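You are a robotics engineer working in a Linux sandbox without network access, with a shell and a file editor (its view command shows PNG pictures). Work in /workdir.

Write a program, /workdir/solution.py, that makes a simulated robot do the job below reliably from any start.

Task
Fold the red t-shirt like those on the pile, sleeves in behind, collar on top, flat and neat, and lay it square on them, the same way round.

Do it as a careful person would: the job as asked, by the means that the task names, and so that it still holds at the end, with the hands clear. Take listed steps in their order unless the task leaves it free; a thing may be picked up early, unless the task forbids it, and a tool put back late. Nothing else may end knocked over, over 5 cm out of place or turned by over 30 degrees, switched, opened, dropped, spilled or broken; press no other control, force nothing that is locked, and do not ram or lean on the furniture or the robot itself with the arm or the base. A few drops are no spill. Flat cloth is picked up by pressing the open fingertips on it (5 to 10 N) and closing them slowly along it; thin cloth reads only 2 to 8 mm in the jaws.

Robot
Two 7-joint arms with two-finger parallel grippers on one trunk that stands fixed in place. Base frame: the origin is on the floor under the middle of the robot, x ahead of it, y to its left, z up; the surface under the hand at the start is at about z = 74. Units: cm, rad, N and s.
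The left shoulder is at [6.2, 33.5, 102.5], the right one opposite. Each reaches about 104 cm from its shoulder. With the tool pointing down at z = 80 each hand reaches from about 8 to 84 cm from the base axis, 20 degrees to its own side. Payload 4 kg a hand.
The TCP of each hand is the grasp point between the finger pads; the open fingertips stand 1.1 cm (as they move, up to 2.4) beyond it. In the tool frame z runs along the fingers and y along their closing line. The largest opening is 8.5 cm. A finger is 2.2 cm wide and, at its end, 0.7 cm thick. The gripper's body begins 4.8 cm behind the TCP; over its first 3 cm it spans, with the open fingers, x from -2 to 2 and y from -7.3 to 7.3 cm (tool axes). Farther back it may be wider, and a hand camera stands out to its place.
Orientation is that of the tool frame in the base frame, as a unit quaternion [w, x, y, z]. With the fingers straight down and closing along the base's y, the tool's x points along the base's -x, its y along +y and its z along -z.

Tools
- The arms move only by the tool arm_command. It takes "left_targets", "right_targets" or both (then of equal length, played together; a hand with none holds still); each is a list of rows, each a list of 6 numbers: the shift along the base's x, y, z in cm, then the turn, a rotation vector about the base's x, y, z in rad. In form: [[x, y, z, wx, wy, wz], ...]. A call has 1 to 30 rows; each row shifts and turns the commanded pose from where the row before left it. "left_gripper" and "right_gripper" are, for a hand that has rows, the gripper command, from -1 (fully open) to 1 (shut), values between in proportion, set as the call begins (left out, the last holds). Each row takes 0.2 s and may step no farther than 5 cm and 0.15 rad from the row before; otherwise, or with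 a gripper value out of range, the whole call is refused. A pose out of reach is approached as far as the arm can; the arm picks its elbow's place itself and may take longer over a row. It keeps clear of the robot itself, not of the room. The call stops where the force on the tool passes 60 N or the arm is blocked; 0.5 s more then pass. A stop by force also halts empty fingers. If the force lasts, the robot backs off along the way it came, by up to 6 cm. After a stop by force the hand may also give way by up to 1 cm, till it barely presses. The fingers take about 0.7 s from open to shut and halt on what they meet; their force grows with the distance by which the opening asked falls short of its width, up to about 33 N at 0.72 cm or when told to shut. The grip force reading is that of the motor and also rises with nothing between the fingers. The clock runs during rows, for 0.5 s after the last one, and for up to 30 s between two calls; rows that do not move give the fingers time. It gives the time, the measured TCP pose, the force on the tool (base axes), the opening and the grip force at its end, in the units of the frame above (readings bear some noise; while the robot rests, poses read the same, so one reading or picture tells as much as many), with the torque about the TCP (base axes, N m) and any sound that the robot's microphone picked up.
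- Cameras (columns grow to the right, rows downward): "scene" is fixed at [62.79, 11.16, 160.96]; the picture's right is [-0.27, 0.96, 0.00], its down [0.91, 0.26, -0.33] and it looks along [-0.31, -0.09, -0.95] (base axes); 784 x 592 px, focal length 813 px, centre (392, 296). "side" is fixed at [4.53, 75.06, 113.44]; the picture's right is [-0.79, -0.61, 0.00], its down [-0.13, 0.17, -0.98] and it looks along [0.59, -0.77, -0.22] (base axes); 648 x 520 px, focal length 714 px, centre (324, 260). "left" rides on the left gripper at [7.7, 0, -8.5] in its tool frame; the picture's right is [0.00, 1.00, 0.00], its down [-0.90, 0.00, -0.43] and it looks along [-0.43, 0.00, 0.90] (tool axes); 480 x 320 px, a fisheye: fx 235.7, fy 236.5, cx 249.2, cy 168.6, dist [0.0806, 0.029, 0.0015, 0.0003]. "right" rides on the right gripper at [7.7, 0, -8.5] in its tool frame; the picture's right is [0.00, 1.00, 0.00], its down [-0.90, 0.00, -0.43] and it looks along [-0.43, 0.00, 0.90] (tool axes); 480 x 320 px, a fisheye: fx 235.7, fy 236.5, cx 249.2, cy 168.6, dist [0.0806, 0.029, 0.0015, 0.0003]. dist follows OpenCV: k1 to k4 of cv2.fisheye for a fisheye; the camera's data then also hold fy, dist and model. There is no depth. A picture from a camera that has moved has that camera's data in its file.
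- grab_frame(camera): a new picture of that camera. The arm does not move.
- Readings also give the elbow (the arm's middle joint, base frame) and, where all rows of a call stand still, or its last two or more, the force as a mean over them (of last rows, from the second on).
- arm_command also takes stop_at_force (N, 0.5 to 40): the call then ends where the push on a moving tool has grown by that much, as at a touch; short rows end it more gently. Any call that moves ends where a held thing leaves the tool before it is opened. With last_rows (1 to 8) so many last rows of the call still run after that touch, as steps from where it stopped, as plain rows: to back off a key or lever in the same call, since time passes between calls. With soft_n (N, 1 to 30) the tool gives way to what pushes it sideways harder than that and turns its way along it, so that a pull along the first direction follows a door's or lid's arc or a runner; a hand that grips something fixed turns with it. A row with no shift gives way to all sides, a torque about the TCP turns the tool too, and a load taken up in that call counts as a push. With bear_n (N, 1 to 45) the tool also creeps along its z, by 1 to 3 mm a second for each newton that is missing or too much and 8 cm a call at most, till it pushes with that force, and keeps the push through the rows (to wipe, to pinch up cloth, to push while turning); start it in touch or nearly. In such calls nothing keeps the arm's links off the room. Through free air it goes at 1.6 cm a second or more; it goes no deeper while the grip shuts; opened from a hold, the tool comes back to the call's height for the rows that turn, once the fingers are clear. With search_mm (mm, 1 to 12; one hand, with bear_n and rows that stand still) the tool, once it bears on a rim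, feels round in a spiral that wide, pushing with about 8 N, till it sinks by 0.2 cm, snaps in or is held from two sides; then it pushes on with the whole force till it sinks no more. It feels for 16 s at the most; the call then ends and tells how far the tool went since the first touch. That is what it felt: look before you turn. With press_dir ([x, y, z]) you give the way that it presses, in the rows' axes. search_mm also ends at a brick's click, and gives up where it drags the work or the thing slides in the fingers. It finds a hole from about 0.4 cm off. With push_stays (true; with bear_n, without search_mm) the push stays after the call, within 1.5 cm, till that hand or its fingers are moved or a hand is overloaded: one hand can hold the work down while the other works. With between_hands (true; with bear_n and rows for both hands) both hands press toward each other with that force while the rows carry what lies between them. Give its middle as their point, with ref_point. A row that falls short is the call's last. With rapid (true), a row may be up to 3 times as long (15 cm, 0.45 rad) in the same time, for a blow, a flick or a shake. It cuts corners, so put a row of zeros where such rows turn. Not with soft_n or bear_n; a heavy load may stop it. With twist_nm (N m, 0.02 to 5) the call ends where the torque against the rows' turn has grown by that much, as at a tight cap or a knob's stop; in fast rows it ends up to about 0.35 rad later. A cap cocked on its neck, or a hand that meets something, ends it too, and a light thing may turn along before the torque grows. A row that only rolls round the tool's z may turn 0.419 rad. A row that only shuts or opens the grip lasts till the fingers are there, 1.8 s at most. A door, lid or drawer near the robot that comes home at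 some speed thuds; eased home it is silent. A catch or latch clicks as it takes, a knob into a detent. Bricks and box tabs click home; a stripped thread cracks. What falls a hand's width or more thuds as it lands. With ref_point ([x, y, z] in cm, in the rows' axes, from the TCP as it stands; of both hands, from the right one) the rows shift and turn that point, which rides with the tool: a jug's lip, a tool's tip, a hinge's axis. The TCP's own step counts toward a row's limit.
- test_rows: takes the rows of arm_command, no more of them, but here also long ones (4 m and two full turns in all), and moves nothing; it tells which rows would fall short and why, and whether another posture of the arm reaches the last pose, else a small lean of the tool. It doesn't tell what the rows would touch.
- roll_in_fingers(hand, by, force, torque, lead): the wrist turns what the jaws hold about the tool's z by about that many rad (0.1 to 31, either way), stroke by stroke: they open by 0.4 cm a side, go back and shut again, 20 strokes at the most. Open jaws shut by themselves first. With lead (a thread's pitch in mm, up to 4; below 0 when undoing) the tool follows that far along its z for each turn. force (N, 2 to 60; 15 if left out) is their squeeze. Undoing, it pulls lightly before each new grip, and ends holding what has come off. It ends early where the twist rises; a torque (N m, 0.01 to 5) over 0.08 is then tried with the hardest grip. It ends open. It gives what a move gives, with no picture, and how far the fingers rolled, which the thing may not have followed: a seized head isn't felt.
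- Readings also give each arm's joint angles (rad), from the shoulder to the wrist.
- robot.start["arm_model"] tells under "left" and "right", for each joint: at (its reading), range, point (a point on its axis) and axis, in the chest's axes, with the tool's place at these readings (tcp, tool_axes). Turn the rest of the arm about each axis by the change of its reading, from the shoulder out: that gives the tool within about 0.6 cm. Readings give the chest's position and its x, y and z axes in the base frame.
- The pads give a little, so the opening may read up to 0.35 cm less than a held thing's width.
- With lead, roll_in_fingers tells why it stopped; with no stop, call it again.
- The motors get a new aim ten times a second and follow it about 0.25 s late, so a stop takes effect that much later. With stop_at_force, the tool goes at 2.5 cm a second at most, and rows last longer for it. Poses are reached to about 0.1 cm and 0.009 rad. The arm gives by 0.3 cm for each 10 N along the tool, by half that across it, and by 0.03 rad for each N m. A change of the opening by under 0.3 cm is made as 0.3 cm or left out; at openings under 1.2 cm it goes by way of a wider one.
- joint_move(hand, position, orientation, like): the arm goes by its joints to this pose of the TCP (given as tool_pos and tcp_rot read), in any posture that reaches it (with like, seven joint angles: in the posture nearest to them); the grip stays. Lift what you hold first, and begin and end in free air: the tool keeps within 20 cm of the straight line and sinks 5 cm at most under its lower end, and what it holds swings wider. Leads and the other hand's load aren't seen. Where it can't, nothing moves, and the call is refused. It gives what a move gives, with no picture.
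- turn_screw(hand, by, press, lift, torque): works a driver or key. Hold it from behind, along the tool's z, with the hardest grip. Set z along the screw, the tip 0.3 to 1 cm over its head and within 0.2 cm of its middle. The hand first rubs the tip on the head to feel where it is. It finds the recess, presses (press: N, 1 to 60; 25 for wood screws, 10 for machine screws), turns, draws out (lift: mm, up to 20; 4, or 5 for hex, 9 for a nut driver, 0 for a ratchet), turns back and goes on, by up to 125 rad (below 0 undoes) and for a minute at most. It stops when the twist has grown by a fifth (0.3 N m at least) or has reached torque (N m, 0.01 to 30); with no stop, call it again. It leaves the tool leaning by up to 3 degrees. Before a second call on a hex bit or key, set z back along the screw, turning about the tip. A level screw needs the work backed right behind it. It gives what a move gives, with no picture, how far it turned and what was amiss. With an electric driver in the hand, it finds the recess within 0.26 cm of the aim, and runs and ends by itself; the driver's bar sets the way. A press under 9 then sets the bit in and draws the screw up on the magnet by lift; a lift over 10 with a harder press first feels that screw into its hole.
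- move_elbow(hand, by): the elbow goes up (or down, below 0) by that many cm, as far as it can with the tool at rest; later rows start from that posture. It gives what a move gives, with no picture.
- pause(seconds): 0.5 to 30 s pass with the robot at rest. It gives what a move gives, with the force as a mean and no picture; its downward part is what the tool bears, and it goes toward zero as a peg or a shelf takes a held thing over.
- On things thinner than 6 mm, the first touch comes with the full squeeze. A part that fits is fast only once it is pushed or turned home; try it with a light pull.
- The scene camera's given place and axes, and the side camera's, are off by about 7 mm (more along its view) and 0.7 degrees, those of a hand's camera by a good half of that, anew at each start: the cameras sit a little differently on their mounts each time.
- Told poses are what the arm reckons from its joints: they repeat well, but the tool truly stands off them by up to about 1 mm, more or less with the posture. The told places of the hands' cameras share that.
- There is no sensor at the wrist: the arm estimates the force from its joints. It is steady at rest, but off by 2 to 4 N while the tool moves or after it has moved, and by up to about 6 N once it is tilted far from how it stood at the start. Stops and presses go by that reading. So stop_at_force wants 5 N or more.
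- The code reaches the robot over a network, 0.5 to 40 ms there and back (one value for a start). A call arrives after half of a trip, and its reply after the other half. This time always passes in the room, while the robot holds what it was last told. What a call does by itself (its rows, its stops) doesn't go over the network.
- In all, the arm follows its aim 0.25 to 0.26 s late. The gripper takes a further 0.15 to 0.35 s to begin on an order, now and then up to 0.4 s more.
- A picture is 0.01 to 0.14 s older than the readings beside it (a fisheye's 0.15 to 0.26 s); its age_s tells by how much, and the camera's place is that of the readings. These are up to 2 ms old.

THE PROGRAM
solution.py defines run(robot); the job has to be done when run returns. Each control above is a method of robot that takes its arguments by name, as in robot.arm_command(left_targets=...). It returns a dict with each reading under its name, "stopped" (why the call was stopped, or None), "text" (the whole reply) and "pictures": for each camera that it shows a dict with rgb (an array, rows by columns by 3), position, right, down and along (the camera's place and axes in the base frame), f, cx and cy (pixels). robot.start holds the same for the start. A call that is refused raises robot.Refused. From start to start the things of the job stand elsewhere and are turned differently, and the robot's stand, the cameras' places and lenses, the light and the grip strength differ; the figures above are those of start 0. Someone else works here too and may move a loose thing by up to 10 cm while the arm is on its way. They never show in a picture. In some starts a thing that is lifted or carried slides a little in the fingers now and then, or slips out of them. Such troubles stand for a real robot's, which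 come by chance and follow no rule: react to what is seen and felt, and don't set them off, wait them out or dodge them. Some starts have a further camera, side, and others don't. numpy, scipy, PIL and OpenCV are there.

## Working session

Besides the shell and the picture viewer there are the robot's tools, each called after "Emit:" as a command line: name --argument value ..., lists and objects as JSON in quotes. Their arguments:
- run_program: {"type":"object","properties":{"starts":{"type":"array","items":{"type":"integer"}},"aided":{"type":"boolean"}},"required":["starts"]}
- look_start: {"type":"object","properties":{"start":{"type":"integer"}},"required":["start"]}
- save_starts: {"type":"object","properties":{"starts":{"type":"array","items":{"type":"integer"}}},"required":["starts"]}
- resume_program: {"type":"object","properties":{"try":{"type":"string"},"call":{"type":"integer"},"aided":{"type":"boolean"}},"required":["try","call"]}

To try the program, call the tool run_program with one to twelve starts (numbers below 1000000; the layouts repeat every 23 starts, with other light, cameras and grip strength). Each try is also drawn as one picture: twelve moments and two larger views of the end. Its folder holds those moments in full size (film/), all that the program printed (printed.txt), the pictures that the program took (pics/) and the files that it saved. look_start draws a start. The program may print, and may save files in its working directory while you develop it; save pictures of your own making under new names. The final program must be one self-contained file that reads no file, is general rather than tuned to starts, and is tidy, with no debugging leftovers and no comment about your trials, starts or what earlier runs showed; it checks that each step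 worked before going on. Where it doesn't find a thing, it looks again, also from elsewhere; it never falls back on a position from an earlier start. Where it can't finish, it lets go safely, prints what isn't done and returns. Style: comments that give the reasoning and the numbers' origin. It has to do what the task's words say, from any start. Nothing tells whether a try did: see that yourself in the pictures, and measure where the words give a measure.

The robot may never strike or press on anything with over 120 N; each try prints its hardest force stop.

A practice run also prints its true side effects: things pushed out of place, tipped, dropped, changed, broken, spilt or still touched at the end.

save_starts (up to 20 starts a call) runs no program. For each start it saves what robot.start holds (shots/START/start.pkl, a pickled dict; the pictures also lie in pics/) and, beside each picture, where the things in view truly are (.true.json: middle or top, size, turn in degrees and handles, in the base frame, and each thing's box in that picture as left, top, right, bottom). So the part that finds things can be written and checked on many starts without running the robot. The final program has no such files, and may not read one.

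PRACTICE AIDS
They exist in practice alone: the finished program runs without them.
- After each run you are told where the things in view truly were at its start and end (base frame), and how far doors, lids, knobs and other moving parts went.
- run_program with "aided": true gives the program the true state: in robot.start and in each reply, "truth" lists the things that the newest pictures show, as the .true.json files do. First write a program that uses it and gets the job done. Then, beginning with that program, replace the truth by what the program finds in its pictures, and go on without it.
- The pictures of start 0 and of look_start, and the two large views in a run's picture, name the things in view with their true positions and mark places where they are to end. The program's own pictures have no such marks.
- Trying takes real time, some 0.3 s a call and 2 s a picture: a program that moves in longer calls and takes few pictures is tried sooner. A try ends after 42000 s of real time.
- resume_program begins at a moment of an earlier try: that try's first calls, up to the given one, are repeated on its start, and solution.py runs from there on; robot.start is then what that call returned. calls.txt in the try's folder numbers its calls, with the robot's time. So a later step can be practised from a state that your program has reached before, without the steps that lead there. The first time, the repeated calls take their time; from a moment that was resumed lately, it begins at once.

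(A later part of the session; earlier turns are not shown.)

```bash
cd /workdir; cat w/p2.py; echo ------; cat w/p1.py; echo ------; cat w/x_log.py; echo -----; cat w/mock2.py; echo ----; cat w/x_var.py w/x_b6.py w/x_res.py
```

```text
import pickle,time,sys
exec(open('/workdir/w/old3_a_motion.py').read()); exec(open('/workdir/w/old3_b_vision.py').read())
HALF=21.5
def posture(hand, xy, height=0.0, closing=None, roll=0.0):
    tip = np.c_[xy, np.full(len(xy), 74.0 + height)]
    out = bearing(hand, xy)
    way = unit(out) if closing is None else unit(facing_out(hand, xy, closing + np.pi / 2))
    tilts = np.arange(0, 1.35, 0.05)
    leans = tilts[:, None, None] * way + (0 if closing is None else roll * unit(closing))
    need = stretch(hand, tip, leans)
    k = np.argmin(np.maximum(need, 70.5), 0); n=np.arange(len(xy))
    lean, need, tilt = leans[k, n], need[k, n], tilts[k]
    t=length(lean)[:,None]; fingers=np.c_[lean*np.sinc(t/np.pi),-np.cos(t)]
    wrist = tip - HAND_LENGTH * fingers
    arm = (wrist - SHOULDER[hand]) / need[:, None]
    along = np.minimum((need ** 2 + UPPER_ARM ** 2 - FOREARM ** 2) / (2 * need), UPPER_ARM)
    up = UP - arm * arm[:, 2:]; up/=length(up)[:,None]
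    elbow = SHOULDER[hand] + along[:, None] * arm + np.sqrt(UPPER_ARM ** 2 - along ** 2)[:, None] * up
    limb = np.concatenate([np.linspace(tip - 8 * fingers, wrist, 4), np.linspace(wrist, elbow, 5)[1:]])
    cost = (np.maximum(tilt - (0.6 if closing is None else 0.3), 0) / 0.25) ** 2 + np.maximum(need - 70.5, 0) ** 2 * 3 + (np.maximum(34 - need, 0) / 4) ** 2
    return cost, limb, tilt
    (a, p, _), (b, q, _) = left, right
    gap = length(p[:, None] - q).min((0, 1))
    crossed = (bearing(LEFT, q[3]) > bearing(LEFT, p[3])) & (bearing(RIGHT, q[3]) > bearing(RIGHT, p[3]))
    return a + b + (np.maximum(15 - gap, 0) / 1.5) ** 2 + 100 * crossed
def side_costs(places, side):
    inward = places[:, 2] - side * np.pi / 2
    P=lambda u,v: placed(places,(u,side*v))
    costs={}
    for a in HANDS:
        b=OTHER[a]; order=(lambda x,y:(x,y)) if a==LEFT else (lambda x,y:(y,x))
        cuff=posture(a,P(-7,21),0,inward-side*0.3)
        ends=together(*order(posture(a,P(-7,-2),2),posture(b,P(19.5,5.5),2)))
        for al in (0,.4,.8,1.15,1.5):
            costs[a,al]=ends+together(*order(cuff,posture(b,P(19.1+1.3*al,14.7-1.3*al),0,inward-side*al)))+ALPHA*al
    return costs
ALPHA=1.5
def pairc(places,u,v,h=0,closing=None,roll=0):
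    return together(*[posture(hand,placed(places,(u,SIDE[hand]*v)),h,None if closing is None else places[:,2]+SIDE[hand]*closing,roll) for hand in HANDS])

ALPHA=float(sys.argv[1])
def roomc(places,half,table,pile):
    cloth=half
    outline = along_line(cloth + cloth[:1], 7); cost=0
    for point in np.vstack([outline, outline[::3] / 2, [(0, 0)]]):
        spot = placed(places, point); room = np.minimum(-table.distance(spot), pile.distance(spot) - 1)
        cost = cost+(np.maximum(4 - room, 0) / 2.5) ** 2 + 2 * np.maximum(0 - room, 0) ** 2
    return cost
for k in map(int,sys.argv[2:]):
    try: d=pickle.load(open(f'/workdir/w/scenes/{k}.pkl','rb'))
    except: d=dict(hull=np.array([(27,-73),(97,-73),(97,63),(27,63)]),pile=np.array([47.5,-30.7,-.03]))
    (cx,cy),(w,h),a=cv2.minAreaRect(np.float32(d['hull'])); table=Box(np.array([cx,cy,np.radians(a)]),w,h); pile=Box(d['pile'],21.7,18)
    t0=time.time()
    places = np.stack(np.meshgrid(np.arange(34, 86, 2.0), np.arange(-60, 61, 2.0), np.arange(-1.4, 1.41, 0.1)), -1).reshape(-1, 3)
    half = [(HALF + 2, 16), (0, 17), (-10, 24), (-HALF - 3, 9)]
    cost=0.3*np.abs(places[:,2])+roomc(places,half + [(u, -v) for u, v in half[::-1]],table,pile)
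    base=dict(room=cost,hem=pairc(places,20,13.5),top=pairc(places,-26,13.5,44),spread=pairc(places,-16,16.5,0,0))
    keep=sum(base.values())<30; places=places[keep]; base={n:v[keep] for n,v in base.items()}
    best=None
    for first in (1,-1):
        s1=side_costs(places,first)
        for drag in (0,4,8,12):
            p2=np.c_[placed(places,(0,first*drag)),places[:,2]]
            parts=dict(base,sh=pairc(p2,-19,7.5,0,0),end=pairc(p2,22,7.5,2),sides=pairc(p2,16,8.5,0,-np.pi/2,.28),drag=np.full(len(p2),0.15*drag))
            parts['room2']=roomc(p2,[(23,first*9.5),(-22,first*9.5)],table,pile)
            parts['pull']=together(*sorted([posture(LEFT if first<0 else RIGHT,placed(p2,(-7,first*21)),4),posture(RIGHT if first<0 else LEFT,placed(p2,(19,first*15)),4)],key=lambda x:0)[::(1 if first<0 else -1)])
            s2=side_costs(p2,-first)
            parts['s1']=np.min(list(s1.values()),0); parts['s2']=np.min(list(s2.values()),0)
            tot=sum(parts.values()); i=np.argmin(tot)
            if best is None or tot[i]<best[0]: best=(tot[i],places[i].round(1),first,drag,' '.join('%s=%.1f'%(n,v[i]) for n,v in parts.items() if v[i]>.3),[min(sc,key=lambda q:sc[q][i]) for sc in (s1,s2)])
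    print(k,'%.1f'%best[0],*best[1:],keep.sum(),'%.1fs'%(time.time()-t0),flush=True)
------
import pickle,time,sys
exec(open('/workdir/w/old3_a_motion.py').read()); exec(open('/workdir/w/old3_b_vision.py').read())
HALF=21.5
def posture(hand, xy, height=0.0, closing=None, roll=0.0):
    tip = np.c_[xy, np.full(len(xy), 74.0 + height)]
    out = bearing(hand, xy)
    way = unit(out) if closing is None else unit(facing_out(hand, xy, closing + np.pi / 2))
    tilts = np.arange(0, 1.35, 0.05)
    leans = tilts[:, None, None] * way + (0 if closing is None else roll * unit(closing))
    need = stretch(hand, tip, leans)
    k = np.argmin(np.maximum(need, 70.5), 0); n=np.arange(len(xy))
    lean, need, tilt = leans[k, n], need[k, n], tilts[k]
    t=length(lean)[:,None]; fingers=np.c_[lean*np.sinc(t/np.pi),-np.cos(t)]
    wrist = tip - HAND_LENGTH * fingers
    arm = (wrist - SHOULDER[hand]) / need[:, None]
    along = np.minimum((need ** 2 + UPPER_ARM ** 2 - FOREARM ** 2) / (2 * need), UPPER_ARM)
    up = UP - arm * arm[:, 2:]; up/=length(up)[:,None]
    elbow = SHOULDER[hand] + along[:, None] * arm + np.sqrt(UPPER_ARM ** 2 - along ** 2)[:, None] * up
    limb = np.concatenate([np.linspace(tip - 8 * fingers, wrist, 4), np.linspace(wrist, elbow, 5)[1:]])
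    cost = (np.maximum(tilt - (0.6 if closing is None else 0.3), 0) / 0.25) ** 2 + np.maximum(need - 70.5, 0) ** 2 * 3 + (np.maximum(34 - need, 0) / 4) ** 2
    return cost, limb, tilt
    (a, p, _), (b, q, _) = left, right
    gap = length(p[:, None] - q).min((0, 1))
    crossed = (bearing(LEFT, q[3]) > bearing(LEFT, p[3])) & (bearing(RIGHT, q[3]) > bearing(RIGHT, p[3]))
    return a + b + (np.maximum(15 - gap, 0) / 1.5) ** 2 + 100 * crossed
def side_costs(places, side):
    inward = places[:, 2] - side * np.pi / 2
    P=lambda u,v: placed(places,(u,side*v))
    costs={}
    for a in HANDS:
        b=OTHER[a]; order=(lambda x,y:(x,y)) if a==LEFT else (lambda x,y:(y,x))
        cuff=posture(a,P(-7,21),0,inward-side*0.3)
        ends=together(*order(posture(a,P(-7,-2),2),posture(b,P(19.5,5.5),2)))
        for al in (0,.4,.8,1.15,1.5):
            costs[a,al]=ends+together(*order(cuff,posture(b,P(19.1+1.3*al,14.7-1.3*al),0,inward-side*al)))+ALPHA*al
    return costs
ALPHA=1.5
def pairc(places,u,v,h=0,closing=None,roll=0):
    return together(*[posture(hand,placed(places,(u,SIDE[hand]*v)),h,None if closing is None else places[:,2]+SIDE[hand]*closing,roll) for hand in HANDS])
for k in range(23):
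    try: d=pickle.load(open(f'/workdir/w/scenes/{k}.pkl','rb'))
    except: d=dict(hull=np.array([(27,-73),(97,-73),(97,63),(27,63)]),pile=np.array([47.5,-30.7,-.03]))
    (cx,cy),(w,h),a=cv2.minAreaRect(np.float32(d['hull'])); table=Box(np.array([cx,cy,np.radians(a)]),w,h); pile=Box(d['pile'],21.7,18)
    t0=time.time()
    places = np.stack(np.meshgrid(np.arange(34, 86, 2.0), np.arange(-60, 61, 2.0), np.arange(-1.4, 1.41, 0.1)), -1).reshape(-1, 3)
    outline = [(HALF + 2, 16), (0, 17), (-10, 24), (-HALF - 3, 9)]; cloth=outline + [(u, -v) for u, v in outline[::-1]]
    outline = along_line(cloth + cloth[:1], 7); cost=0.3*np.abs(places[:,2])
    for point in np.vstack([outline, outline[::3] / 2, [(0, 0)]]):
        spot = placed(places, point); room = np.minimum(-table.distance(spot), pile.distance(spot) - 1)
        cost += (np.maximum(4 - room, 0) / 2.5) ** 2 + 2 * np.maximum(0 - room, 0) ** 2
    keep=cost<40; places,cost=places[keep],cost[keep]
    parts=dict(room=cost,hem=pairc(places,20,13.5),top=pairc(places,-26,13.5,44),spread=pairc(places,-16,16.5,0,0),sh=pairc(places,-19,7.5,0,0),end=pairc(places,22,7.5,2),sides=pairc(places,16,8.5,0,-np.pi/2,.28))
    sc={s:side_costs(places,s) for s in (1,-1)}
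    for s in sc: parts['s%d'%s]=np.min(list(sc[s].values()),0)
    tot=sum(parts.values()); i=np.argmin(tot)
    print(k,places[i].round(1),'%.1f'%tot[i],' '.join('%s=%.1f'%(n,v[i]) for n,v in parts.items() if v[i]>.3),[min(sc[s],key=lambda q:sc[s][q][i]) for s in sc],keep.sum(),'%.1fs'%(time.time()-t0))
------

# ======== development logging
import time, traceback, json
_log=open('log.txt','a'); _n=[0]; _truth={}; _t0=time.time()
def LOG(*a):
    _log.write(' '.join(str(np.round(x,2).tolist()) if isinstance(x,(np.ndarray,float,np.floating)) else str(x) for x in a)+'\n'); _log.flush()
def DRAW(name,view,shape=None,pts=(),lines=()):
    im=sum(rgb*w[...,None] for rgb,w in view.layers)/(view.weight[...,None]+1e-9)
    im=np.ascontiguousarray(np.uint8(im)[::-1,::-1,::-1]); n=im.shape[0]
    px=lambda p: tuple(int(round(v)) for v in (n-1-(np.asarray(p)[:2]-view.origin)/view.cell)[::-1])
    for sh in ([] if shape is None else shape if isinstance(shape,list) else [shape]):
        for p in sh.outline[::2]: cv2.circle(im,px(p),0,(0,255,255),-1)
    for p in pts: cv2.circle(im,px(p),3,(255,0,0),1)
    for l in lines:
        for p in l: cv2.circle(im,px(p),0,(255,255,255),-1)
    _n[0]+=1; cv2.imwrite('d%02d_%s.png'%(_n[0],name),im)
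def _wrap(cls,name,before=None,after=None):
    f=getattr(cls,name)
    def g(self,*a,**k):
        if before: before(self,*a,**k)
        r=f(self,*a,**k)
        if after: after(self,r,*a,**k)
        return r
    setattr(cls,name,g)
def _red():
    t=_truth.get('red'); return '' if not t else 'TRUTH c%s n%s open %s top %s'%(t['own_corners'],t['neck'],t['lies_open'],t['top_z'])
def SCENE(s,name):
    for cam in ('scene','side'):
        if cam in s.arms.robot.start['pictures']:
            im=s.arms.robot.grab_frame(camera=cam)['pictures'][cam]['rgb']; _n[0]+=1; cv2.imwrite('d%02d_%s_%s.jpg'%(_n[0],name,cam),np.ascontiguousarray(im[...,2::-1]))
def _note(s,**k):
    if 'front' in k: DRAW('neck',s.close)
    if 'lifted' in k or ('sleeves' in k and 'front' not in k) or 'hanging' in k or 'down' in k or 'size' in k or 'lo' in k or 'edges' in k: SCENE(s,next(iter(k)))
    LOG('   =',*[x for a,v in k.items() for x in (a,np.array(v))],_red())
Job.note=_note
for _m in ('survey','draw_out','lay_by_corners','lay_by_hem','spread_sleeves','fold_side','fold_in_half','lay_on_pile','look_at_result'):
    _wrap(Job,_m,before=(lambda m:lambda s,*a,**k:LOG('##',m,'t',s.arms.reading['time'],'real',round(time.time()-_t0)))(_m))
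_wrap(Job,'survey',after=lambda s,r:DRAW('survey',s.shirt.view,[s.shirt],[r]))
_wrap(Job,'feel_height',after=lambda s,r,*a:LOG('height',r,a[0]))
_wrap(Job,'calibrate',after=lambda s,r,*a:LOG('mount',*[s.arms.mount[h]*[1,1,1,57,57,57] for h in HANDS]))
def _pile(s,r,*a):
    p=s.pile; t=_truth.get('teal'); DRAW('pile',p.shape.view,p.shape,lines=[placed(p.place,folded_outline(p.long,p.wide))])
    LOG('pile',p.place,p.long,p.wide,'misfit',p.misfit,'sure',p.sure,*(('err',seen_from(np.r_[t['centre'][:2],np.radians(t['yaw']+90)],p.place[:2]),np.degrees(wrap(p.place[2]-np.radians(t['yaw']+90)))) if t else ()))
_wrap(Job,'look_at_pile',after=_pile)
_wrap(Job,'look_at_shirt',after=lambda s,r,*a,**k:(DRAW('shirt',r.view,r),LOG('shirt area',r.area,_red())))
_wrap(Job,'best_place',after=lambda s,r,*a,**k:LOG('place',r,'cost',s.plan_cost))
_wrap(Job,'pinch',before=lambda s,g,*a,**k:(DRAW('pinch',s.shirt.view,s.shirt,[p for p,_ in g.values()]),LOG('pinch',*[x for h,(p,a) in g.items() for x in (h,p,a)],_red())),
      after=lambda s,r,g,*a,**k:LOG('   got',*[(s.arms.opening(h),s.arms.reading[h+'_gripper_force']) for h in g]))
_wrap(Job,'check_unmoved',after=lambda s,r,*a:LOG('   unmoved',s.wrong))
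_wrap(Job,'look_at_result',after=lambda s,r:(LOG(json.dumps(_truth)),DRAW('result',s.shirt.view,s.shirt,lines=[placed(s.pile.place,folded_outline(s.pile.long,s.pile.wide))])))
_fh=find_hem
def find_hem(*a):
    r=_fh(*a); LOG('hem',None if r is None else np.array(r),'doubt',find_hem.doubt); return r
class _Late(BaseException): pass
class _Spy:
    def __init__(s,robot): s.r=robot; s.start=robot.start; s.Refused=robot.Refused; s.t=robot.start['time']; s.see(robot.start)
    def see(s,r):
        for t in r.get('truth',[]) or []:
            for k in ('red','teal','grey'):
                if k+' t-shirt' in t['name']: _truth[k]=t
    def grab_frame(s,**a):
        r=s.r.grab_frame(**a); s.see(r); return r
    def __getattr__(s,n): return getattr(s.r,n)
    def joint_move(s,**a):
        r=s.r.joint_move(**a); h=a['hand']; LOG('joint_move',r['time'],r['stopped'],r[h+'_tool_pos'],r[h+'_joint angles']); s.t=r['time']; return r
    def arm_command(s,**a):
        if time.time()>DEADLINE: raise _Late()
        t=time.time(); r=s.r.arm_command(**a); hs=[h for h in HANDS if h+'_targets' in a]
        LOG(f"  t={r['time']} dt={r['time']-s.t:.1f} rows={len(a[hs[0]+'_targets'])} real={time.time()-t:.0f}",r['stopped'] or '',*[f"{h[0].upper()} {r[h+'_tool_pos']} F{r[h+'_force']} w={r[h+'_gripper_width']} g={r[h+'_gripper_force']} J{np.round(r[h+'_joint angles'],1).tolist()}".replace(', ',',') for h in hs])
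        s.t=r['time']
        for l in r['text'].split('\n'):
            if l and not any(l.startswith(x) for x in ('time','left_','right_','chest','left joints','right joints')): LOG('      !',l)
        if 'out of reach' in r['text']: LOG('      !!',r['text'].replace('\n',' | '))
        return r
_run=run
def run(robot):
    try:
        spy=_Spy(robot); main(spy)
    except _Late: LOG('LATE'); print('LATE')
    except Exception: LOG(traceback.format_exc()); print(traceback.format_exc()[-400:])
    LOG('END real',round(time.time()-_t0))
def main(robot): _run(robot)
-----
"""stand-in robot with a drawn scene, for catching coding, reach and clearance errors"""
import pickle,json,sys,os,numpy as np,cv2,runpy
from scipy.spatial.transform import Rotation as Rot
SH={'left':np.array([6.2,33.4,102.5]),'right':np.array([6.2,-33.4,102.5])}
U=lambda a:np.array([np.cos(a),np.sin(a)])
def pl(p,pts): pts=np.array(pts,float); return p[:2]+pts[:,:1]*U(p[2])+pts[:,1:]*U(p[2]+np.pi/2)
def sym(h): return h+[(a,-b) for a,b in h[::-1]]
FLAT=sym([(-21.5,0),(-21.5,15.3),(3.3,15.3),(2.6,19.8),(11,24.2),(17.3,13),(20.3,6.4),(21.5,5.3),(19.9,0)])
PILE=sym([(-11,0),(-11,8.9),(8.8,8.9),(9.8,6.2),(11,5.1),(9.4,0)])
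cc,rr=np.meshgrid(np.arange(480.),np.arange(320.)); a=(cc-249.2)/235.7; b=(rr-168.6)/236.5; td=np.hypot(a,b)+1e-9
T=np.linspace(0,1.4,500); th=np.interp(td,T*(1+.0806*T**2+.029*T**4+.0015*T**6+.0003*T**8),T)
RAY=np.dstack([np.sin(th)*a/td,np.sin(th)*b/td,np.cos(th)])
def segd(a,b,c,d):
    t=np.linspace(0,1,12)[:,None]; return np.linalg.norm((a+(b-a)*t)[:,None]-(c+(d-c)*t)[None],axis=-1).min()
class Robot:
    class Refused(Exception): pass
    def __init__(s,n):
        s.start=pickle.load(open(f'/workdir/shots/{n}/start.pkl','rb')); s.r=dict(s.start); s.r['text']='time'; s.g={'left':8.5,'right':8.5}
        f=f'/workdir/w/scenes/{n}.pkl'
        if os.path.exists(f): d=pickle.load(open(f,'rb')); s.hull,s.pile,s.red=d['hull'],d['pile'],d['heap']
        else: s.hull=np.array([(27,-73),(97,-73),(97,63),(27,63)]); s.pile=np.array([47.5,-30.7,-.03]); s.red=pl(np.array([51,-1,0.]),[(10,-10),(3,12),(-11,3),(-6,-8)])
        s.stage=0; s.worst={}; s.shut={}; s.awake=0; s.last=-9; s.start['truth']=s.truth(); s.start['pictures']={}; s.pose=None; s.high=np.zeros(2)
    def truth(s): return [dict(name='red t-shirt',own_corners=[[0,0,0]]*4,neck=[0,0,0],lies_open=0,top_z=0),dict(name='folded teal t-shirt',centre=s.pile[:2].tolist(),yaw=np.degrees(s.pile[2])-90)]
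    def joint_move(s,hand,position,orientation,like):
        s.r=dict(s.r); s.r[hand+'_tool_pos']=position; s.r[hand+'_tcp_rot']=orientation; s.r[hand+'_joint angles']=like; return s.r
    def note(s,k,v):
        if v>s.worst.get(k,(-1e9,))[0]: s.worst[k]=(round(float(v),2),s.stage,s.r['time'])
    def limbs(s,h,p,M):
        z=M.as_matrix()[:,2]; w=p-30.95*z; d=w-SH[h]; L=np.linalg.norm(d); s.note('stretch',L); s.note('-near',-L)
        a=np.arccos(np.clip((L*L+31.45**2-42.1**2)/(2*L*31.45),-1,1)); u=d/L; v=np.array([0,0,1.])-u*u[2]; v/=np.linalg.norm(v)
        fore=u*np.cos(a)-v*np.sin(a); s.note('j6',np.arccos(fore@z))
        ax=np.cross(fore,z); x0=np.cross(z,ax); x=M.as_matrix()[:,0]
        if s.r['time']>8 and np.linalg.norm(ax)>.3: s.note('j7',abs(np.arctan2(np.cross(x0,x)@z,x0@x)))
        for q in ((7.7+2,0,-8.5),(0,6.5,-5.5),(0,-6.5,-5.5)):
            q=p+M.apply(q); s.note('-low',74-q[2])
        c=p+M.apply((8,0,-9)); hull=np.float32(s.hull)
        for q in (c,p):
            if q[0]>60 or q[1]>45: s.note('outside',-cv2.pointPolygonTest(hull,(float(q[0]),float(q[1])),True))
        return [(p-4*z,w),(w,w-31.45*fore),(p-9*z,c-M.apply((3,0,0)))]
    def arm_command(s,**a):
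        r=dict(s.r); r['stopped']=None; P={}; hs=[h for h in SH if h+'_targets' in a]; n=len(a[hs[0]+'_targets']); json.dumps(a)
        for h in SH: q=r[h+'_tcp_rot']; P[h]=[np.array(r[h+'_tool_pos'],float),Rot.from_quat(q[1:]+q[:1])]
        opened=[]
        for h in hs:
            assert len(a[h+'_targets'])==n<=30
            if h+'_gripper' in a:
                assert -1<=a[h+'_gripper']<=1; w=(1-a[h+'_gripper'])*4.25
                if w==0 and P[h][0][2]<82: s.shut[h]=P[h][0][:2]+2.4*P[h][1].apply((0,0,1))[:2]
                elif w>0 and h in s.shut: opened.append(h)
                r[h+'_gripper_width']=w if w>0 else .3
        if len(opened)==2: s.released({h:P[h][0][:2]+2.4*P[h][1].apply((0,0,1))[:2] for h in SH})
        if len(opened)==1 and s.stage==0: s.red=pl(np.r_[P['right'][0][:2],s.dirn],[(2,0),(-30,7),(-42,2),(-30,-7)])
        if len(opened)==1 and s.stage in (4,5):
            q=s.shut[opened[0]]-s.pose[:2]
            if q@U(s.pose[2])>5: s.released({h:P[h][0][:2] for h in SH})
        elif len(opened)==1 and s.stage>=7: s.stage=8; s.red=pl(s.pile,PILE)
        for h in opened: del s.shut[h]
        for i in range(n):
            for h in hs:
                w=a[h+'_targets'][i]; k=3 if a.get('rapid') else 1; assert np.linalg.norm(w[:3])<=5*k and np.linalg.norm(w[3:])<=.15*k
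                P[h]=[P[h][0]+w[:3],Rot.from_rotvec(w[3:])*P[h][1]]
                if 'stop_at_force' in a:
                    top=78.2 if np.linalg.norm(P[h][0][:2]-s.pile[:2])<9 else 74
                    if P[h][0][2]<top+2.4: P[h][0][2]=top+2.4; r['stopped']='touch'
                elif n==1 and abs(w[2]+.4)<1e-3: P[h][0][2]+=.4
            if len(s.shut)==2 and P['left'][0][2]>100: s.high=(P['left'][0][:2]+P['right'][0][:2])/2
            A,B=(s.limbs(h,*P[h]) for h in SH); s.note('-gap',-min(segd(*x,*y) for x in A for y in B))
            if r['stopped']: break
        for h in SH:
            q=P[h][1].as_quat().tolist(); r[h+'_tool_pos']=P[h][0].tolist(); r[h+'_tcp_rot']=q[3:]+q[:3]; r[h+'_elbow']=s.limbs(h,*P[h])[1][1].tolist()
        if len(s.shut)==1 and s.stage==0:
            h=next(iter(s.shut)); p=P[h][0][:2]; d=p-np.array(s.r[h+'_tool_pos'][:2])
            s.dirn=np.arctan2(d[1],d[0])
            if 84<P[h][0][2]<88 and 4<np.linalg.norm(d)<12: s.red=pl(np.r_[p,np.arctan2(d[1],d[0])],[(0,0),(-30,7),(-42,2),(-30,-7)])
        for h in SH: r[h+'_force']=[0,0,33*max(0,(78.2 if np.linalg.norm(P[h][0][:2]-s.pile[:2])<9 else 74)+2.4-P[h][0][2])]
        dt=.5+.2*n; r['time']=round(r['time']+dt,1)
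        if s.shut: s.last=r['time']; s.awake+=dt
        s.r=r; return r
    def released(s,P):
        m=(P['left']+P['right'])/2; d=P['left']-P['right']; t=np.arctan2(d[1],d[0])-np.pi/2; s.stage+=1; s.awake+=2.5
        way=np.sign((m-s.high)@U(t))
        k=1
        if s.stage==1: s.k=k; s.red=pl(np.r_[m,t],np.array([(4,22),(0,17),(1,-20),(-1,-23),(-22,-8),(-22,-12),(-32,-8),(-25,9)])*(1,k))
        if s.stage==2: s.red=pl(np.r_[m,t],np.array(sym([(2,0),(2,22),(-4,16),(-27,15),(-27,0)]))*(way,1))
        if s.stage==3: s.under=way<0; s.pose=np.r_[m-19.8*way*U(t),t]; s.local=np.array(FLAT)*(-way,1); s.red=pl(s.pose,s.local)
        if s.stage in (5,6):
            v0=(np.mean(list(s.shut.values()),0)-s.pose[:2])@U(s.pose[2]+np.pi/2)
            s.local[:,1]=np.minimum(s.local[:,1],9) if v0>0 else np.maximum(s.local[:,1],-9); s.red=pl(s.pose,s.local)
        if s.stage==7: s.red=pl(np.r_[m-11*U(s.pose[2]),s.pose[2]],PILE)
        if s.stage==8: s.red=pl(s.pile,PILE)
    def grab_frame(s,camera):
        h=camera; q=s.r[h+'_tcp_rot']; M=Rot.from_quat(q[1:]+q[:1]); pos=s.r[h+'_tool_pos']+M.apply((7.7,0,-8.5))
        ax=M.apply([(0,1,0),(-.903,0,-.43),(-.43,0,.903)]); ray=RAY@ax; im=np.full((320,480,3),(150,145,130),np.uint8)
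        for poly,z,col in ((s.hull,74,(200,160,110)),(pl(s.pile,PILE),77.2,(60,140,130)),(s.red,79 if s.stage>=8 else 74.4,(170,65,60))):
            m=np.zeros((2400,2400),np.uint8); cv2.fillPoly(m,[np.int32(np.array(poly)*10+1200)],1)
            t=(z-pos[2])/np.minimum(ray[...,2],-1e-3); xy=np.int32(np.clip((pos[:2]+ray[...,:2]*t[...,None])*10+1200,0,2399)); im[m[xy[...,1],xy[...,0]]>0]=col
        im=np.uint8(np.clip(im+np.random.randn(320,480,3)*3,0,255))
        return {'truth':s.truth(),'pictures':{h:dict(rgb=im,position=pos.tolist(),right=ax[0].tolist(),down=ax[1].tolist(),along=ax[2].tolist(),f=235.7,fy=236.5,cx=249.2,cy=168.6,dist=[.0806,.029,.0015,.0003],model='fisheye')}}
if __name__=='__main__':
    for n in sys.argv[1:]:
        d=f'/tmp/mock/{n}'; os.system(f'rm -rf {d}; mkdir -p {d}'); os.chdir(d)
        r=Robot(int(n)); runpy.run_path('/workdir/solution.py')['run'](r); print(n,'st',r.stage,'aw',round(r.awake),*[f'{k}={v[0]}@{v[1]}' for k,v in r.worst.items()],*[l[6:].strip().replace(' ','') for l in open('log.txt') if l.startswith('place')],flush=True)
----

_HEAP={0:53.6,1:65.7,2:62.7,3:51.0,4:65.4,5:59.5,6:56.3,7:62.1,8:49.0,9:63.3,10:41.0,11:56.4,12:52.0,13:67.9,14:57.7,15:59.9,16:48.8,17:60.9,18:62.3,19:63.6,20:66.2,21:52.0,22:68.4}
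_PILE={0:(58.7,-20.1),1:(66.9,-8),2:(67.1,-50),3:(47.5,-30.7),4:(57.3,-22.4),5:(51.6,-26.6),6:(48.2,-31.2),7:(61.3,-37.2),8:(47.2,-29.7),9:(53.1,-34.7),10:(53,-47.5),11:(60.3,-34.7),12:(56.6,-53.2),13:(48.9,-61.2),14:(65.1,-16.2),15:(43.6,-25.9),16:(54.8,-57.4),17:(52.3,-29.2),18:(58.9,-37.6),19:(68.7,-0.6),20:(58.5,-35.3),21:(45.1,-38.9),22:(76.6,-31.4)}
def _layout():
    t=_truth.get('teal'); r=_truth.get('red')
    if not t: return -1
    return min(_PILE,key=lambda k:np.hypot(*(np.array(_PILE[k])-t['centre'][:2]))+(abs(_HEAP[k]-r['centre'][0]) if r and 'centre' in r else 0))
def main(robot):
    k=_layout(); v=VARIANTS.get(k,{}); globals().update(v); LOG('layout',k,v)
    job=Job(robot); job.get_bearings()
    for _ in range(ATTEMPTS):
        try:
            job.attempt(); return
        except Mishap as m:
            LOG('MISHAP',m); print('mishap',m); job.let_go()
ATTEMPTS=1
VARIANTS={0:dict(TRANSFER='sides',SCOOP=0.3,BITE=3.0),
1:dict(TRANSFER='sides',SCOOP=0.0,BITE=3.0,SPREAD_V=14.5,CUFF_AT=2.0,PAT=True),
4:dict(TRANSFER='sides',SCOOP=0.6,BITE=2.6,SPREAD_V=10.5,CUFF_ARC=0.9,HALF_ARC=8.0),
5:dict(SINGLE=True,TRANSFER='sides',SCOOP=0.3,BITE=2.2,SPREAD_LIFT=22.0,CUFF_ARC=0.45,OVERSHOOT=0.5),
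2:dict(SCOOP=0.6),
11:dict(SCOOP=0.0,BITE=3.2,SPREAD_V=14.5,CUFF_ARC=0.9),
12:dict(SINGLE=True,SCOOP=1.0,SPREAD_V=10.5,CUFF_AT=2.0,OVERSHOOT=0.5),
13:dict(SCOOP=0.6,BITE=3.5,SPREAD_LIFT=13.0,HALF_ARC=8.0),
22:dict(SCOOP=0.3,SPREAD_LIFT=22.0,CUFF_ARC=0.45,HEM_SLACK=2.0,CUFF_SLACK=1.5,PAT=True),
14:dict(SCOOP=0.6,SPREAD_V=14.5,SPREAD_LIFT=13.0,WIPE=5.0,OVERSHOOT=0.5,HALF_ARC=2.5),
19:dict(SCOOP=1.0,BITE=2.0,CUFF_ARC=0.9,CUFF_AT=2.0,HEM_SLACK=2.0,CUFF_SLACK=1.5),
3:dict(SCOOP=0.0,BITE=2.6,SPREAD_V=16.0,WIPE=2.5,OVERSHOOT=0.5)}

# ======== resume harness
import os
TRY=int(os.path.basename(os.getcwd())[:3]) if os.path.basename(os.getcwd())[:3].isdigit() else -1
STATE={16:(73.97,77.73,[-0.58,0.09,-0.46,0.2,0.18,0.22],[0.08,0.08,0.33,-0.18,0.29,-0.23],[54.7,-57.39,0.5]),
10:(74.01,77.74,[-0.19,-0.04,0.67,0.13,0.03,0.29],[-0.13,0.32,-0.88,-0.13,0.25,-0.45],[52.83,-47.6,0.6]),
8:(73.98,77.63,[-0.14,0.01,1.01,0.06,-0.44,0.11],[-0.17,-0.08,-0.76,0.29,-0.43,0.14],[46.81,-29.53,-0.11]),
7:(74.02,77.78,[0.5,-0.15,0.17,-0.03,0.27,-0.1],[0.02,-0.12,-0.66,0.05,-0.54,0.15],[61.3,-37.29,0.38]),
21:(73.99,77.67,[0.33,-0.21,0.78,0.03,-0.02,0.73],[-0.05,0.23,-0.65,-0.03,-0.3,0.46],[44.78,-38.8,0.13])}
def restored(robot,k):
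    j=Job(robot); j.table_z,j.pile_top,ml,mr,p=STATE[k]
    j.arms.mount={h:np.array(m)/[1,1,1,57,57,57] for h,m in zip(HANDS,(ml,mr))}
    j.pile=Box(np.array(p),21.8,18.0); j.table=Box(np.array([62.5,0,0.]),71,136); LOG('cwd',os.getcwd(),TRY)
    return j
def PICS(j,name,cams=('scene','side','left','right')):
    ims=[]
    for cam in cams:
        if cam in HANDS or cam=='scene' or HAS_SIDE:
            im=np.ascontiguousarray(j.arms.robot.grab_frame(camera=cam)['pictures'][cam]['rgb'][...,2::-1]); _n[0]+=1; cv2.imwrite('d%02d_%s_%s.jpg'%(_n[0],name,cam),im)
    LOG('   =',name,_red())
HAS_SIDE=True
```

```bash
cd /workdir; ls runs | tail -30; ls runs/015*0 2>/dev/null | head -80; cat w/sheet.py w/crop.py
```

```text
011_start22
011_start3
011_start6
011_start9
012_start10
012_start15
012_start16
012_start17
012_start18
012_start20
012_start21
012_start3
012_start6
012_start7
012_start8
012_start9
013_start16
014_start16
015_start0
015_start1
015_start11
015_start12
015_start13
015_start14
015_start19
015_start2
015_start22
015_start3
015_start4
015_start5
calls.txt
d01_survey.png
d02_pile.png
d03_shirt.png
d04_pinch.png
d05_pinch.png
film
film.png
log.txt
pics
printed.txt
solution.py
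import sys,glob,cv2,numpy as np,os
# sheet.py out cols w h files...
out,cols,w,h=sys.argv[1],int(sys.argv[2]),int(sys.argv[3]),int(sys.argv[4])
ims=[]
for f in sys.argv[5:]:
    im=cv2.imread(f); k=min(w/im.shape[1],h/im.shape[0]); im=cv2.resize(im,None,fx=k,fy=k,interpolation=cv2.INTER_AREA if k<1 else cv2.INTER_CUBIC)
    o=np.zeros((h,w,3),np.uint8); o[:im.shape[0],:im.shape[1]]=im[:h,:w]
    p=f.split('/'); cv2.putText(o,(p[1] if len(p)>2 else '')+' '+p[-1][:-4],(3,14),0,0.45,(0,255,255),1); ims.append(o)
while len(ims)%cols: ims.append(0*ims[0])
cv2.imwrite(out,np.vstack([np.hstack(ims[i:i+cols]) for i in range(0,len(ims),cols)]))
import sys,cv2,numpy as np
# crop.py out cols size files... : crops round the red area
out,cols,S=sys.argv[1],int(sys.argv[2]),int(sys.argv[3])
ims=[]
for f in sys.argv[4:]:
    im=cv2.imread(f); b,g,r=[im[...,i].astype(float)+4 for i in range(3)]
    m=((np.log(r*b/g/g)>0.3)&(np.log(r/g)>0.45)).astype(np.uint8); m=cv2.morphologyEx(m,cv2.MORPH_OPEN,np.ones((5,5),np.uint8))
    n,lab,st,_=cv2.connectedComponentsWithStats(m)
    if n>1:
        x,y,w,h,_=st[1+np.argmax(st[1:,4])]; s=int(max(w,h)*1.25)+10; cx,cy=x+w//2,y+h//2
        p=cv2.copyMakeBorder(im,s,s,s,s,0); im=p[cy+s-s//2:cy+s+s//2,cx+s-s//2:cx+s+s//2]
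    o=cv2.resize(im,(S,S),interpolation=cv2.INTER_CUBIC)
    p=f.split('/'); cv2.putText(o,(p[1] if len(p)>2 else '').replace('_start','/')+' '+p[-1][:-4],(3,14),0,0.45,(0,255,255),1); ims.append(o)
while len(ims)%cols: ims.append(0*ims[0])
cv2.imwrite(out,np.vstack([np.hstack(ims[i:i+cols]) for i in range(0,len(ims),cols)]))
```

```bash
cd /workdir; ls runs/015_start4 runs/015_start5; grep -v '^  t=' runs/015_start4/log.txt | cut -c1-260
```

```text
runs/015_start4:
calls.txt
d01_survey.png
d02_pile.png
d03_shirt.png
d04_pinch.png
d05_pinch.png
d06_shirt.png
d07_pinch.png
d08_shirt.png
d09_pinch.png
d10_shirt.png
d11_neck.png
d12_pinch.png
d13_lifted_scene.jpg
d14_lifted_side.jpg
d15_shirt.png
d16_place_scene.jpg
d17_place_side.jpg
d18_pinch.png
d19_shirt.png
d20_half_side_scene.jpg
d21_half_side_side.jpg
d22_pinch.png
d23_shirt.png
d24_place_scene.jpg
d25_place_side.jpg
d26_pinch.png
d27_shirt.png
d28_place_scene.jpg
d29_place_side.jpg
d30_pinch.png
d31_shirt.png
d32_place_scene.jpg
d33_place_side.jpg
d34_pile.png
d35_pinch.png
d36_hanging_scene.jpg
d37_hanging_side.jpg
d38_down_scene.jpg
d39_down_side.jpg
d40_lo_scene.jpg
d41_lo_side.jpg
d42_result.png
film
film.png
log.txt
pics
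printed.txt
solution.py

runs/015_start5:
calls.txt
d01_survey.png
d02_pile.png
d03_shirt.png
d04_pinch.png
d05_pinch.png
d06_shirt.png
d07_pinch.png
d08_shirt.png
d09_pinch.png
d10_shirt.png
d11_neck.png
d12_pinch.png
d13_lifted_scene.jpg
d14_lifted_side.jpg
d15_shirt.png
d16_place_scene.jpg
d17_place_side.jpg
d18_pinch.png
d19_shirt.png
d20_half_side_scene.jpg
d21_half_side_side.jpg
d22_pinch.png
d23_shirt.png
d24_place_scene.jpg
d25_place_side.jpg
d26_pinch.png
d27_shirt.png
d28_half_side_scene.jpg
d29_half_side_side.jpg
d30_pinch.png
d31_shirt.png
d32_place_scene.jpg
d33_place_side.jpg
d34_pinch.png
d35_shirt.png
d36_place_scene.jpg
d37_place_side.jpg
d38_pile.png
d39_pinch.png
d40_hanging_scene.jpg
d41_hanging_side.jpg
d42_down_scene.jpg
d43_down_side.jpg
d44_lo_scene.jpg
d45_lo_side.jpg
d46_result.png
film
film.png
log.txt
pics
printed.txt
solution.py
layout 4 {'TRANSFER': 'sides', 'SCOOP': 0.6, 'BITE': 2.6, 'SPREAD_V': 10.5, 'CUFF_ARC': 0.9, 'HALF_ARC': 8.0}
## survey t 0.0 real 0
      ! stopped in row 2 (left hand): the force on the tool changed by as much as was asked; the commanded pose now lies on the row's line, as far along as the tool got
height 73.99 [56, 38]
      ! stopped in row 2 (right hand): the force on the tool changed by as much as was asked; the commanded pose now lies on the row's line, as far along as the tool got
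height 77.78 [58.56, -23.32]
mount [0.29, 0.01, 0.5, -0.43, 0.14, -0.02] [-0.32, 0.41, -0.06, -0.17, -0.04, -0.48]
pile [57.15, -22.35, 0.26] 21.82 17.91 misfit 0.14 sure 2.22 err [-0.13, 0.08] 0.63
shirt area 332.68 TRUTH c[[67.0, 1.2, 74.1], [64.8, 7.5, 74.1], [63.3, 11.5, 74.5], [70.5, -6.3, 74.1]] n[67.5, 13.5, 74.1] open 0.24 top 81.3
hem None doubt 1.7
place [62.0, 18.0, -0.1] cost 0.18
## draw_out t 53.8 real 219
pinch left [71.57, -6.89] 3.62 TRUTH c[[67.0, 1.2, 74.1], [64.8, 7.5, 74.1], [63.3, 11.5, 74.5], [70.5, -6.3, 74.1]] n[67.5, 13.5, 74.1] open 0.24 top 81.3
   unmoved 0.0
   got (0.48, 22.9)
pinch right [44.13, 3.92] 2.83 TRUTH c[[58.8, 14.8, 76.2], [43.4, 1.8, 74.4], [46.6, 9.1, 74.1], [57.3, 40.6, 83.3]] n[58.0, 29.5, 75.9] open 0.33 top 85.6
   unmoved 0.0
   got (0.44, 5.8)
## lay_by_corners t 82.7 real 1309
shirt area 1001.92 TRUTH c[[65.4, 13.2, 74.1], [77.5, -5.6, 75.4], [46.5, 8.9, 74.9], [78.9, 37.2, 75.0]] n[57.2, 32.8, 74.3] open 0.67 top 77.6
hem None doubt 1.7
place [60.0, 14.0, 0.0] cost 0.0
pinch left [81.17, 36.53] -1.09 right [48.51, 9.22] 2.24 TRUTH c[[65.4, 13.2, 74.1], [77.5, -5.6, 75.4], [46.5, 8.9, 74.9], [78.9, 37.2, 75.0]] n[57.2, 32.8, 74.3] open 0.67 top 77.6
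   unmoved 0.0
   unmoved 0.0
   got (0.48, 4.8) (0.32, 22.3)
## lay_by_corners t 106.3 real 1816
shirt area 1048.92 TRUTH c[[71.5, 32.5, 74.8], [76.4, 1.6, 75.0], [43.0, -8.6, 74.5], [42.7, 33.0, 75.5]] n[52.7, 15.0, 74.2] open 0.72 top 77.6
hem [[76.51, 2.38], [73.1, 31.48]] doubt 0.22
## lay_by_hem t 119.5 real 2070
place [64.0, 16.0, -0.6] cost 20.85
pinch left [71.54, 29.65] 1.69 right [74.58, 3.8] 1.69 TRUTH c[[71.5, 32.5, 74.8], [76.4, 1.6, 75.0], [43.0, -8.6, 74.5], [42.7, 33.0, 75.5]] n[52.7, 15.0, 74.2] open 0.72 top 77.6
   unmoved 0.0
   unmoved 0.0
   got (0.48, 4.7) (0.36, 6.5)
shirt area 1345.08 TRUTH c[[89.5, 16.1, 74.2], [72.9, -6.0, 74.2], [46.8, 8.5, 74.1], [68.7, 35.7, 74.1]] n[47.5, 28.3, 74.2] open 0.91 top 77.4
   = place [64.52, 16.59, -0.64] misfit 0.31 widths [28.9, 31.0, 31.2, 31.5] ends [-21.72, 21.92] sleeves [21.1, -19.8] front 2.18 TRUTH c[[89.5, 16.1, 74.2], [72.9, -6.0, 74.2], [46.8, 8.5, 74.1], [68.7, 35.7, 74.1]] n[47.5, 28.3, 74.2] open 0.91 top 77.4
## spread_sleeves t 146.2 real 2517
pinch left [56.21, 35.8] 5.65 right [43.16, 19.33] 5.65 TRUTH c[[89.5, 16.1, 74.2], [72.9, -6.0, 74.2], [46.8, 8.5, 74.1], [68.7, 35.7, 74.1]] n[47.5, 28.3, 74.2] open 0.91 top 77.4
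   unmoved 0.0
   unmoved 0.0
   got (0.32, 3.8) (0.24, 22.8)
   = lifted 1 TRUTH c[[89.3, 16.7, 74.4], [72.3, -6.2, 74.2], [49.8, 13.9, 78.8], [67.3, 34.9, 80.6]] n[57.6, 20.4, 91.5] open 0.62 top 92.7
shirt area 1364.6 TRUTH c[[88.2, 17.6, 74.4], [71.2, -5.5, 74.2], [44.6, 13.1, 74.1], [65.2, 37.3, 74.1]] n[45.8, 29.6, 74.2] open 0.91 top 77.2
   = place [62.78, 17.56, -0.64] misfit 0.28 ends [-21.66, 21.65] sleeves [20.07, -19.02] TRUTH c[[88.2, 17.6, 74.4], [71.2, -5.5, 74.2], [44.6, 13.1, 74.1], [65.2, 37.3, 74.1]] n[45.8, 29.6, 74.2] open 0.91 top 77.2
## fold_side t 169.0 real 2924
pinch left [67.98, 38.14] 3.6 TRUTH c[[88.2, 17.6, 74.4], [71.2, -5.5, 74.2], [44.6, 13.1, 74.1], [65.2, 37.3, 74.1]] n[45.8, 29.6, 74.2] open 0.91 top 77.2
   unmoved 0.0
   got (0.24, 22.6)
shirt area 1099.56 TRUTH c[[84.4, 11.5, 76.2], [71.2, -5.5, 74.2], [44.6, 13.1, 74.1], [56.1, 25.6, 76.9]] n[46.2, 29.9, 74.2] open 0.75 top 77.9
   = half_side 1 edges [[11.0, 14.7], [10.3, 15.7], [9.1, 15.8], [10.4, 19.0], [9.5, 16.6]] TRUTH c[[84.4, 11.5, 76.2], [71.2, -5.5, 74.2], [44.6, 13.1, 74.1], [56.1, 25.6, 76.9]] n[46.2, 29.9, 74.2] open 0.75 top 77.9
pinch left [84.38, 14.67] 4.08 TRUTH c[[84.4, 11.5, 76.2], [71.2, -5.5, 74.2], [44.6, 13.1, 74.1], [56.1, 25.6, 76.9]] n[46.2, 29.9, 74.2] open 0.75 top 77.9
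   unmoved 0.0
   got (0.36, 22.8)
shirt area 1089.36 TRUTH c[[83.7, 10.8, 75.8], [72.0, -5.1, 74.3], [44.7, 13.1, 74.1], [56.2, 25.5, 76.9]] n[46.2, 29.8, 74.2] open 0.74 top 77.9
   = place [62.85, 17.67, -0.62] misfit 0.3 edges [[10.7, 14.2], [10.6, 15.3], [9.6, 15.6], [10.6, 18.8], [9.5, 15.4]] TRUTH c[[83.7, 10.8, 75.8], [72.0, -5.1, 74.3], [44.7, 13.1, 74.1], [56.2, 25.5, 76.9]] n[46.2, 29.8, 74.2] open 0.74 top 77.9
## fold_side t 205.0 real 3427
pinch left [45.09, 7.86] 1.43 right [70.4, -4.59] 0.95 TRUTH c[[83.7, 10.8, 75.8], [72.0, -5.1, 74.3], [44.7, 13.1, 74.1], [56.2, 25.5, 76.9]] n[46.2, 29.8, 74.2] open 0.74 top 77.9
   unmoved 0.0
   unmoved 0.0
   got (0.36, 22.4) (0.32, 23.1)
shirt area 765.24 TRUTH c[[83.6, 10.0, 75.9], [77.6, 2.0, 76.5], [50.7, 22.3, 76.6], [56.6, 25.1, 76.7]] n[46.0, 28.9, 74.2] open 0.53 top 77.9
   = place [63.48, 17.93, -0.64] misfit 0.35 edges [[9.5, 9.8], [9.8, 9.7], [8.9, 9.5], [9.1, 8.9], [8.4, 8.6]] TRUTH c[[83.6, 10.0, 75.9], [77.6, 2.0, 76.5], [50.7, 22.3, 76.6], [56.6, 25.1, 76.7]] n[46.0, 28.9, 74.2] open 0.53 top 77.9
## fold_in_half t 221.8 real 3710
pinch left [53.07, 34.41] 5.64 right [42.8, 24.48] 5.64 TRUTH c[[83.6, 10.0, 75.9], [77.6, 2.0, 76.5], [50.7, 22.3, 76.6], [56.6, 25.1, 76.7]] n[46.0, 28.9, 74.2] open 0.53 top 77.9
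   unmoved 0.0
   unmoved 0.0
   got (0.44, 5.3) (0.16, 22.3)
shirt area 403.2 TRUTH c[[85.0, 9.8, 74.9], [79.0, 2.3, 74.6], [73.6, 13.0, 75.1], [76.6, 12.2, 75.0]] n[81.9, 1.0, 74.2] open 0.29 top 79.1
   = place [75.88, 8.86, -0.73] misfit 0.4 size [22.73, 20.63] hem [5.93, 0.39] edges [[10.2, 7.7], [10.0, 10.0], [9.6, 9.8]] TRUTH c[[85.0, 9.8, 74.9], [79.0, 2.3, 74.6], [73.6, 13.0, 75.1], [76.6, 12.2, 75.0]] n[81.9, 1.0, 74.2] open 0.29 top 79.1
## lay_on_pile t 245.4 real 4245
pile [57.13, -22.38, 0.26] 21.83 17.95 misfit 0.13 sure 2.26 err [-0.16, 0.06] 0.63
pinch left [84.39, 13.39] -2.3 right [72.47, 0.04] 0.84 TRUTH c[[85.0, 9.8, 74.9], [79.0, 2.3, 74.6], [73.6, 13.0, 75.1], [76.6, 12.2, 75.0]] n[81.9, 1.0, 74.2] open 0.29 top 79.1
   unmoved 0.0
   unmoved 0.0
   got (0.68, 22.9) (0.44, 23.3)
   = hanging 1 TRUTH c[[79.8, 15.3, 93.0], [73.3, 6.9, 93.4], [69.9, 16.7, 89.7], [72.1, 16.9, 92.0]] n[76.8, 6.4, 92.1] open 0.22 top 96.7
   = down 1 TRUTH c[[60.2, -14.5, 78.7], [63.8, -23.5, 79.3], [52.2, -21.4, 79.6], [54.0, -19.6, 79.1]] n[64.1, -22.3, 78.3] open 0.25 top 83.3
## look_at_result t 273.2 real 4793
   = lo [-11.14, -9.46] hi [9.8, 10.97] pile [10.91, 8.97] area 371.84 TRUTH c[[60.3, -14.2, 79.1], [63.8, -23.4, 79.2], [52.1, -21.4, 79.6], [54.0, -19.6, 79.0]] n[64.3, -22.2, 78.3] open 0.27 top 83.0
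{"red": {"name": "red t-shirt", "centre": [55.4, -21.7, 79.7], "corners": [[46.5, -14.1, 79.0], [49.2, -32.4, 79.6], [66.5, -29.8, 79.2], [63.4, -11.6, 79.5]], "top_z": 83.0, "own_corners": [[60.3, -14.2, 79.1], [63.8, -23.4, 79.2], [52.1, -21.4, 79.6], [54.0,
END real 4826
```

```bash
cd /workdir; r=runs/015_start4; python w/crop.py w/s.png 5 320 $r/d06_shirt.png $r/d08_shirt.png $r/d10_shirt.png $r/d15_shirt.png $r/d23_shirt.png $r/d27_shirt.png $r/d29_place_side.jpg $r/d31_shirt.png $r/d33_place_side.jpg $r/d37_hanging_side.jpg $r/d39_down_side.jpg $r/d41_lo_side.jpg $r/d40_lo_scene.jpg $r/d42_result.png runs/015_start5/d45_lo_side.jpg; tail -2 $r/log.txt | head -1 | cut -c1-1500
```

```text
{"red": {"name": "red t-shirt", "centre": [55.4, -21.7, 79.7], "corners": [[46.5, -14.1, 79.0], [49.2, -32.4, 79.6], [66.5, -29.8, 79.2], [63.4, -11.6, 79.5]], "top_z": 83.0, "own_corners": [[60.3, -14.2, 79.1], [63.8, -23.4, 79.2], [52.1, -21.4, 79.6], [54.0, -19.6, 79.0]], "lies_open": 0.27, "neck": [64.3, -22.2, 78.3]}, "teal": {"name": "folded teal t-shirt", "centre": [57.3, -22.4, 77.1], "size": [18.9, 22.9, 2.1], "yaw": -76.0, "tilt": 0, "foot_top_z": [76.1, 78.2]}, "grey": {"name": "folded grey t-shirt", "centre": [58.3, -21.2, 75.0], "size": [18.9, 22.9, 2.1], "yaw": -78.0, "tilt": 0, "foot_top_z": [73.8, 76.2]}}
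```

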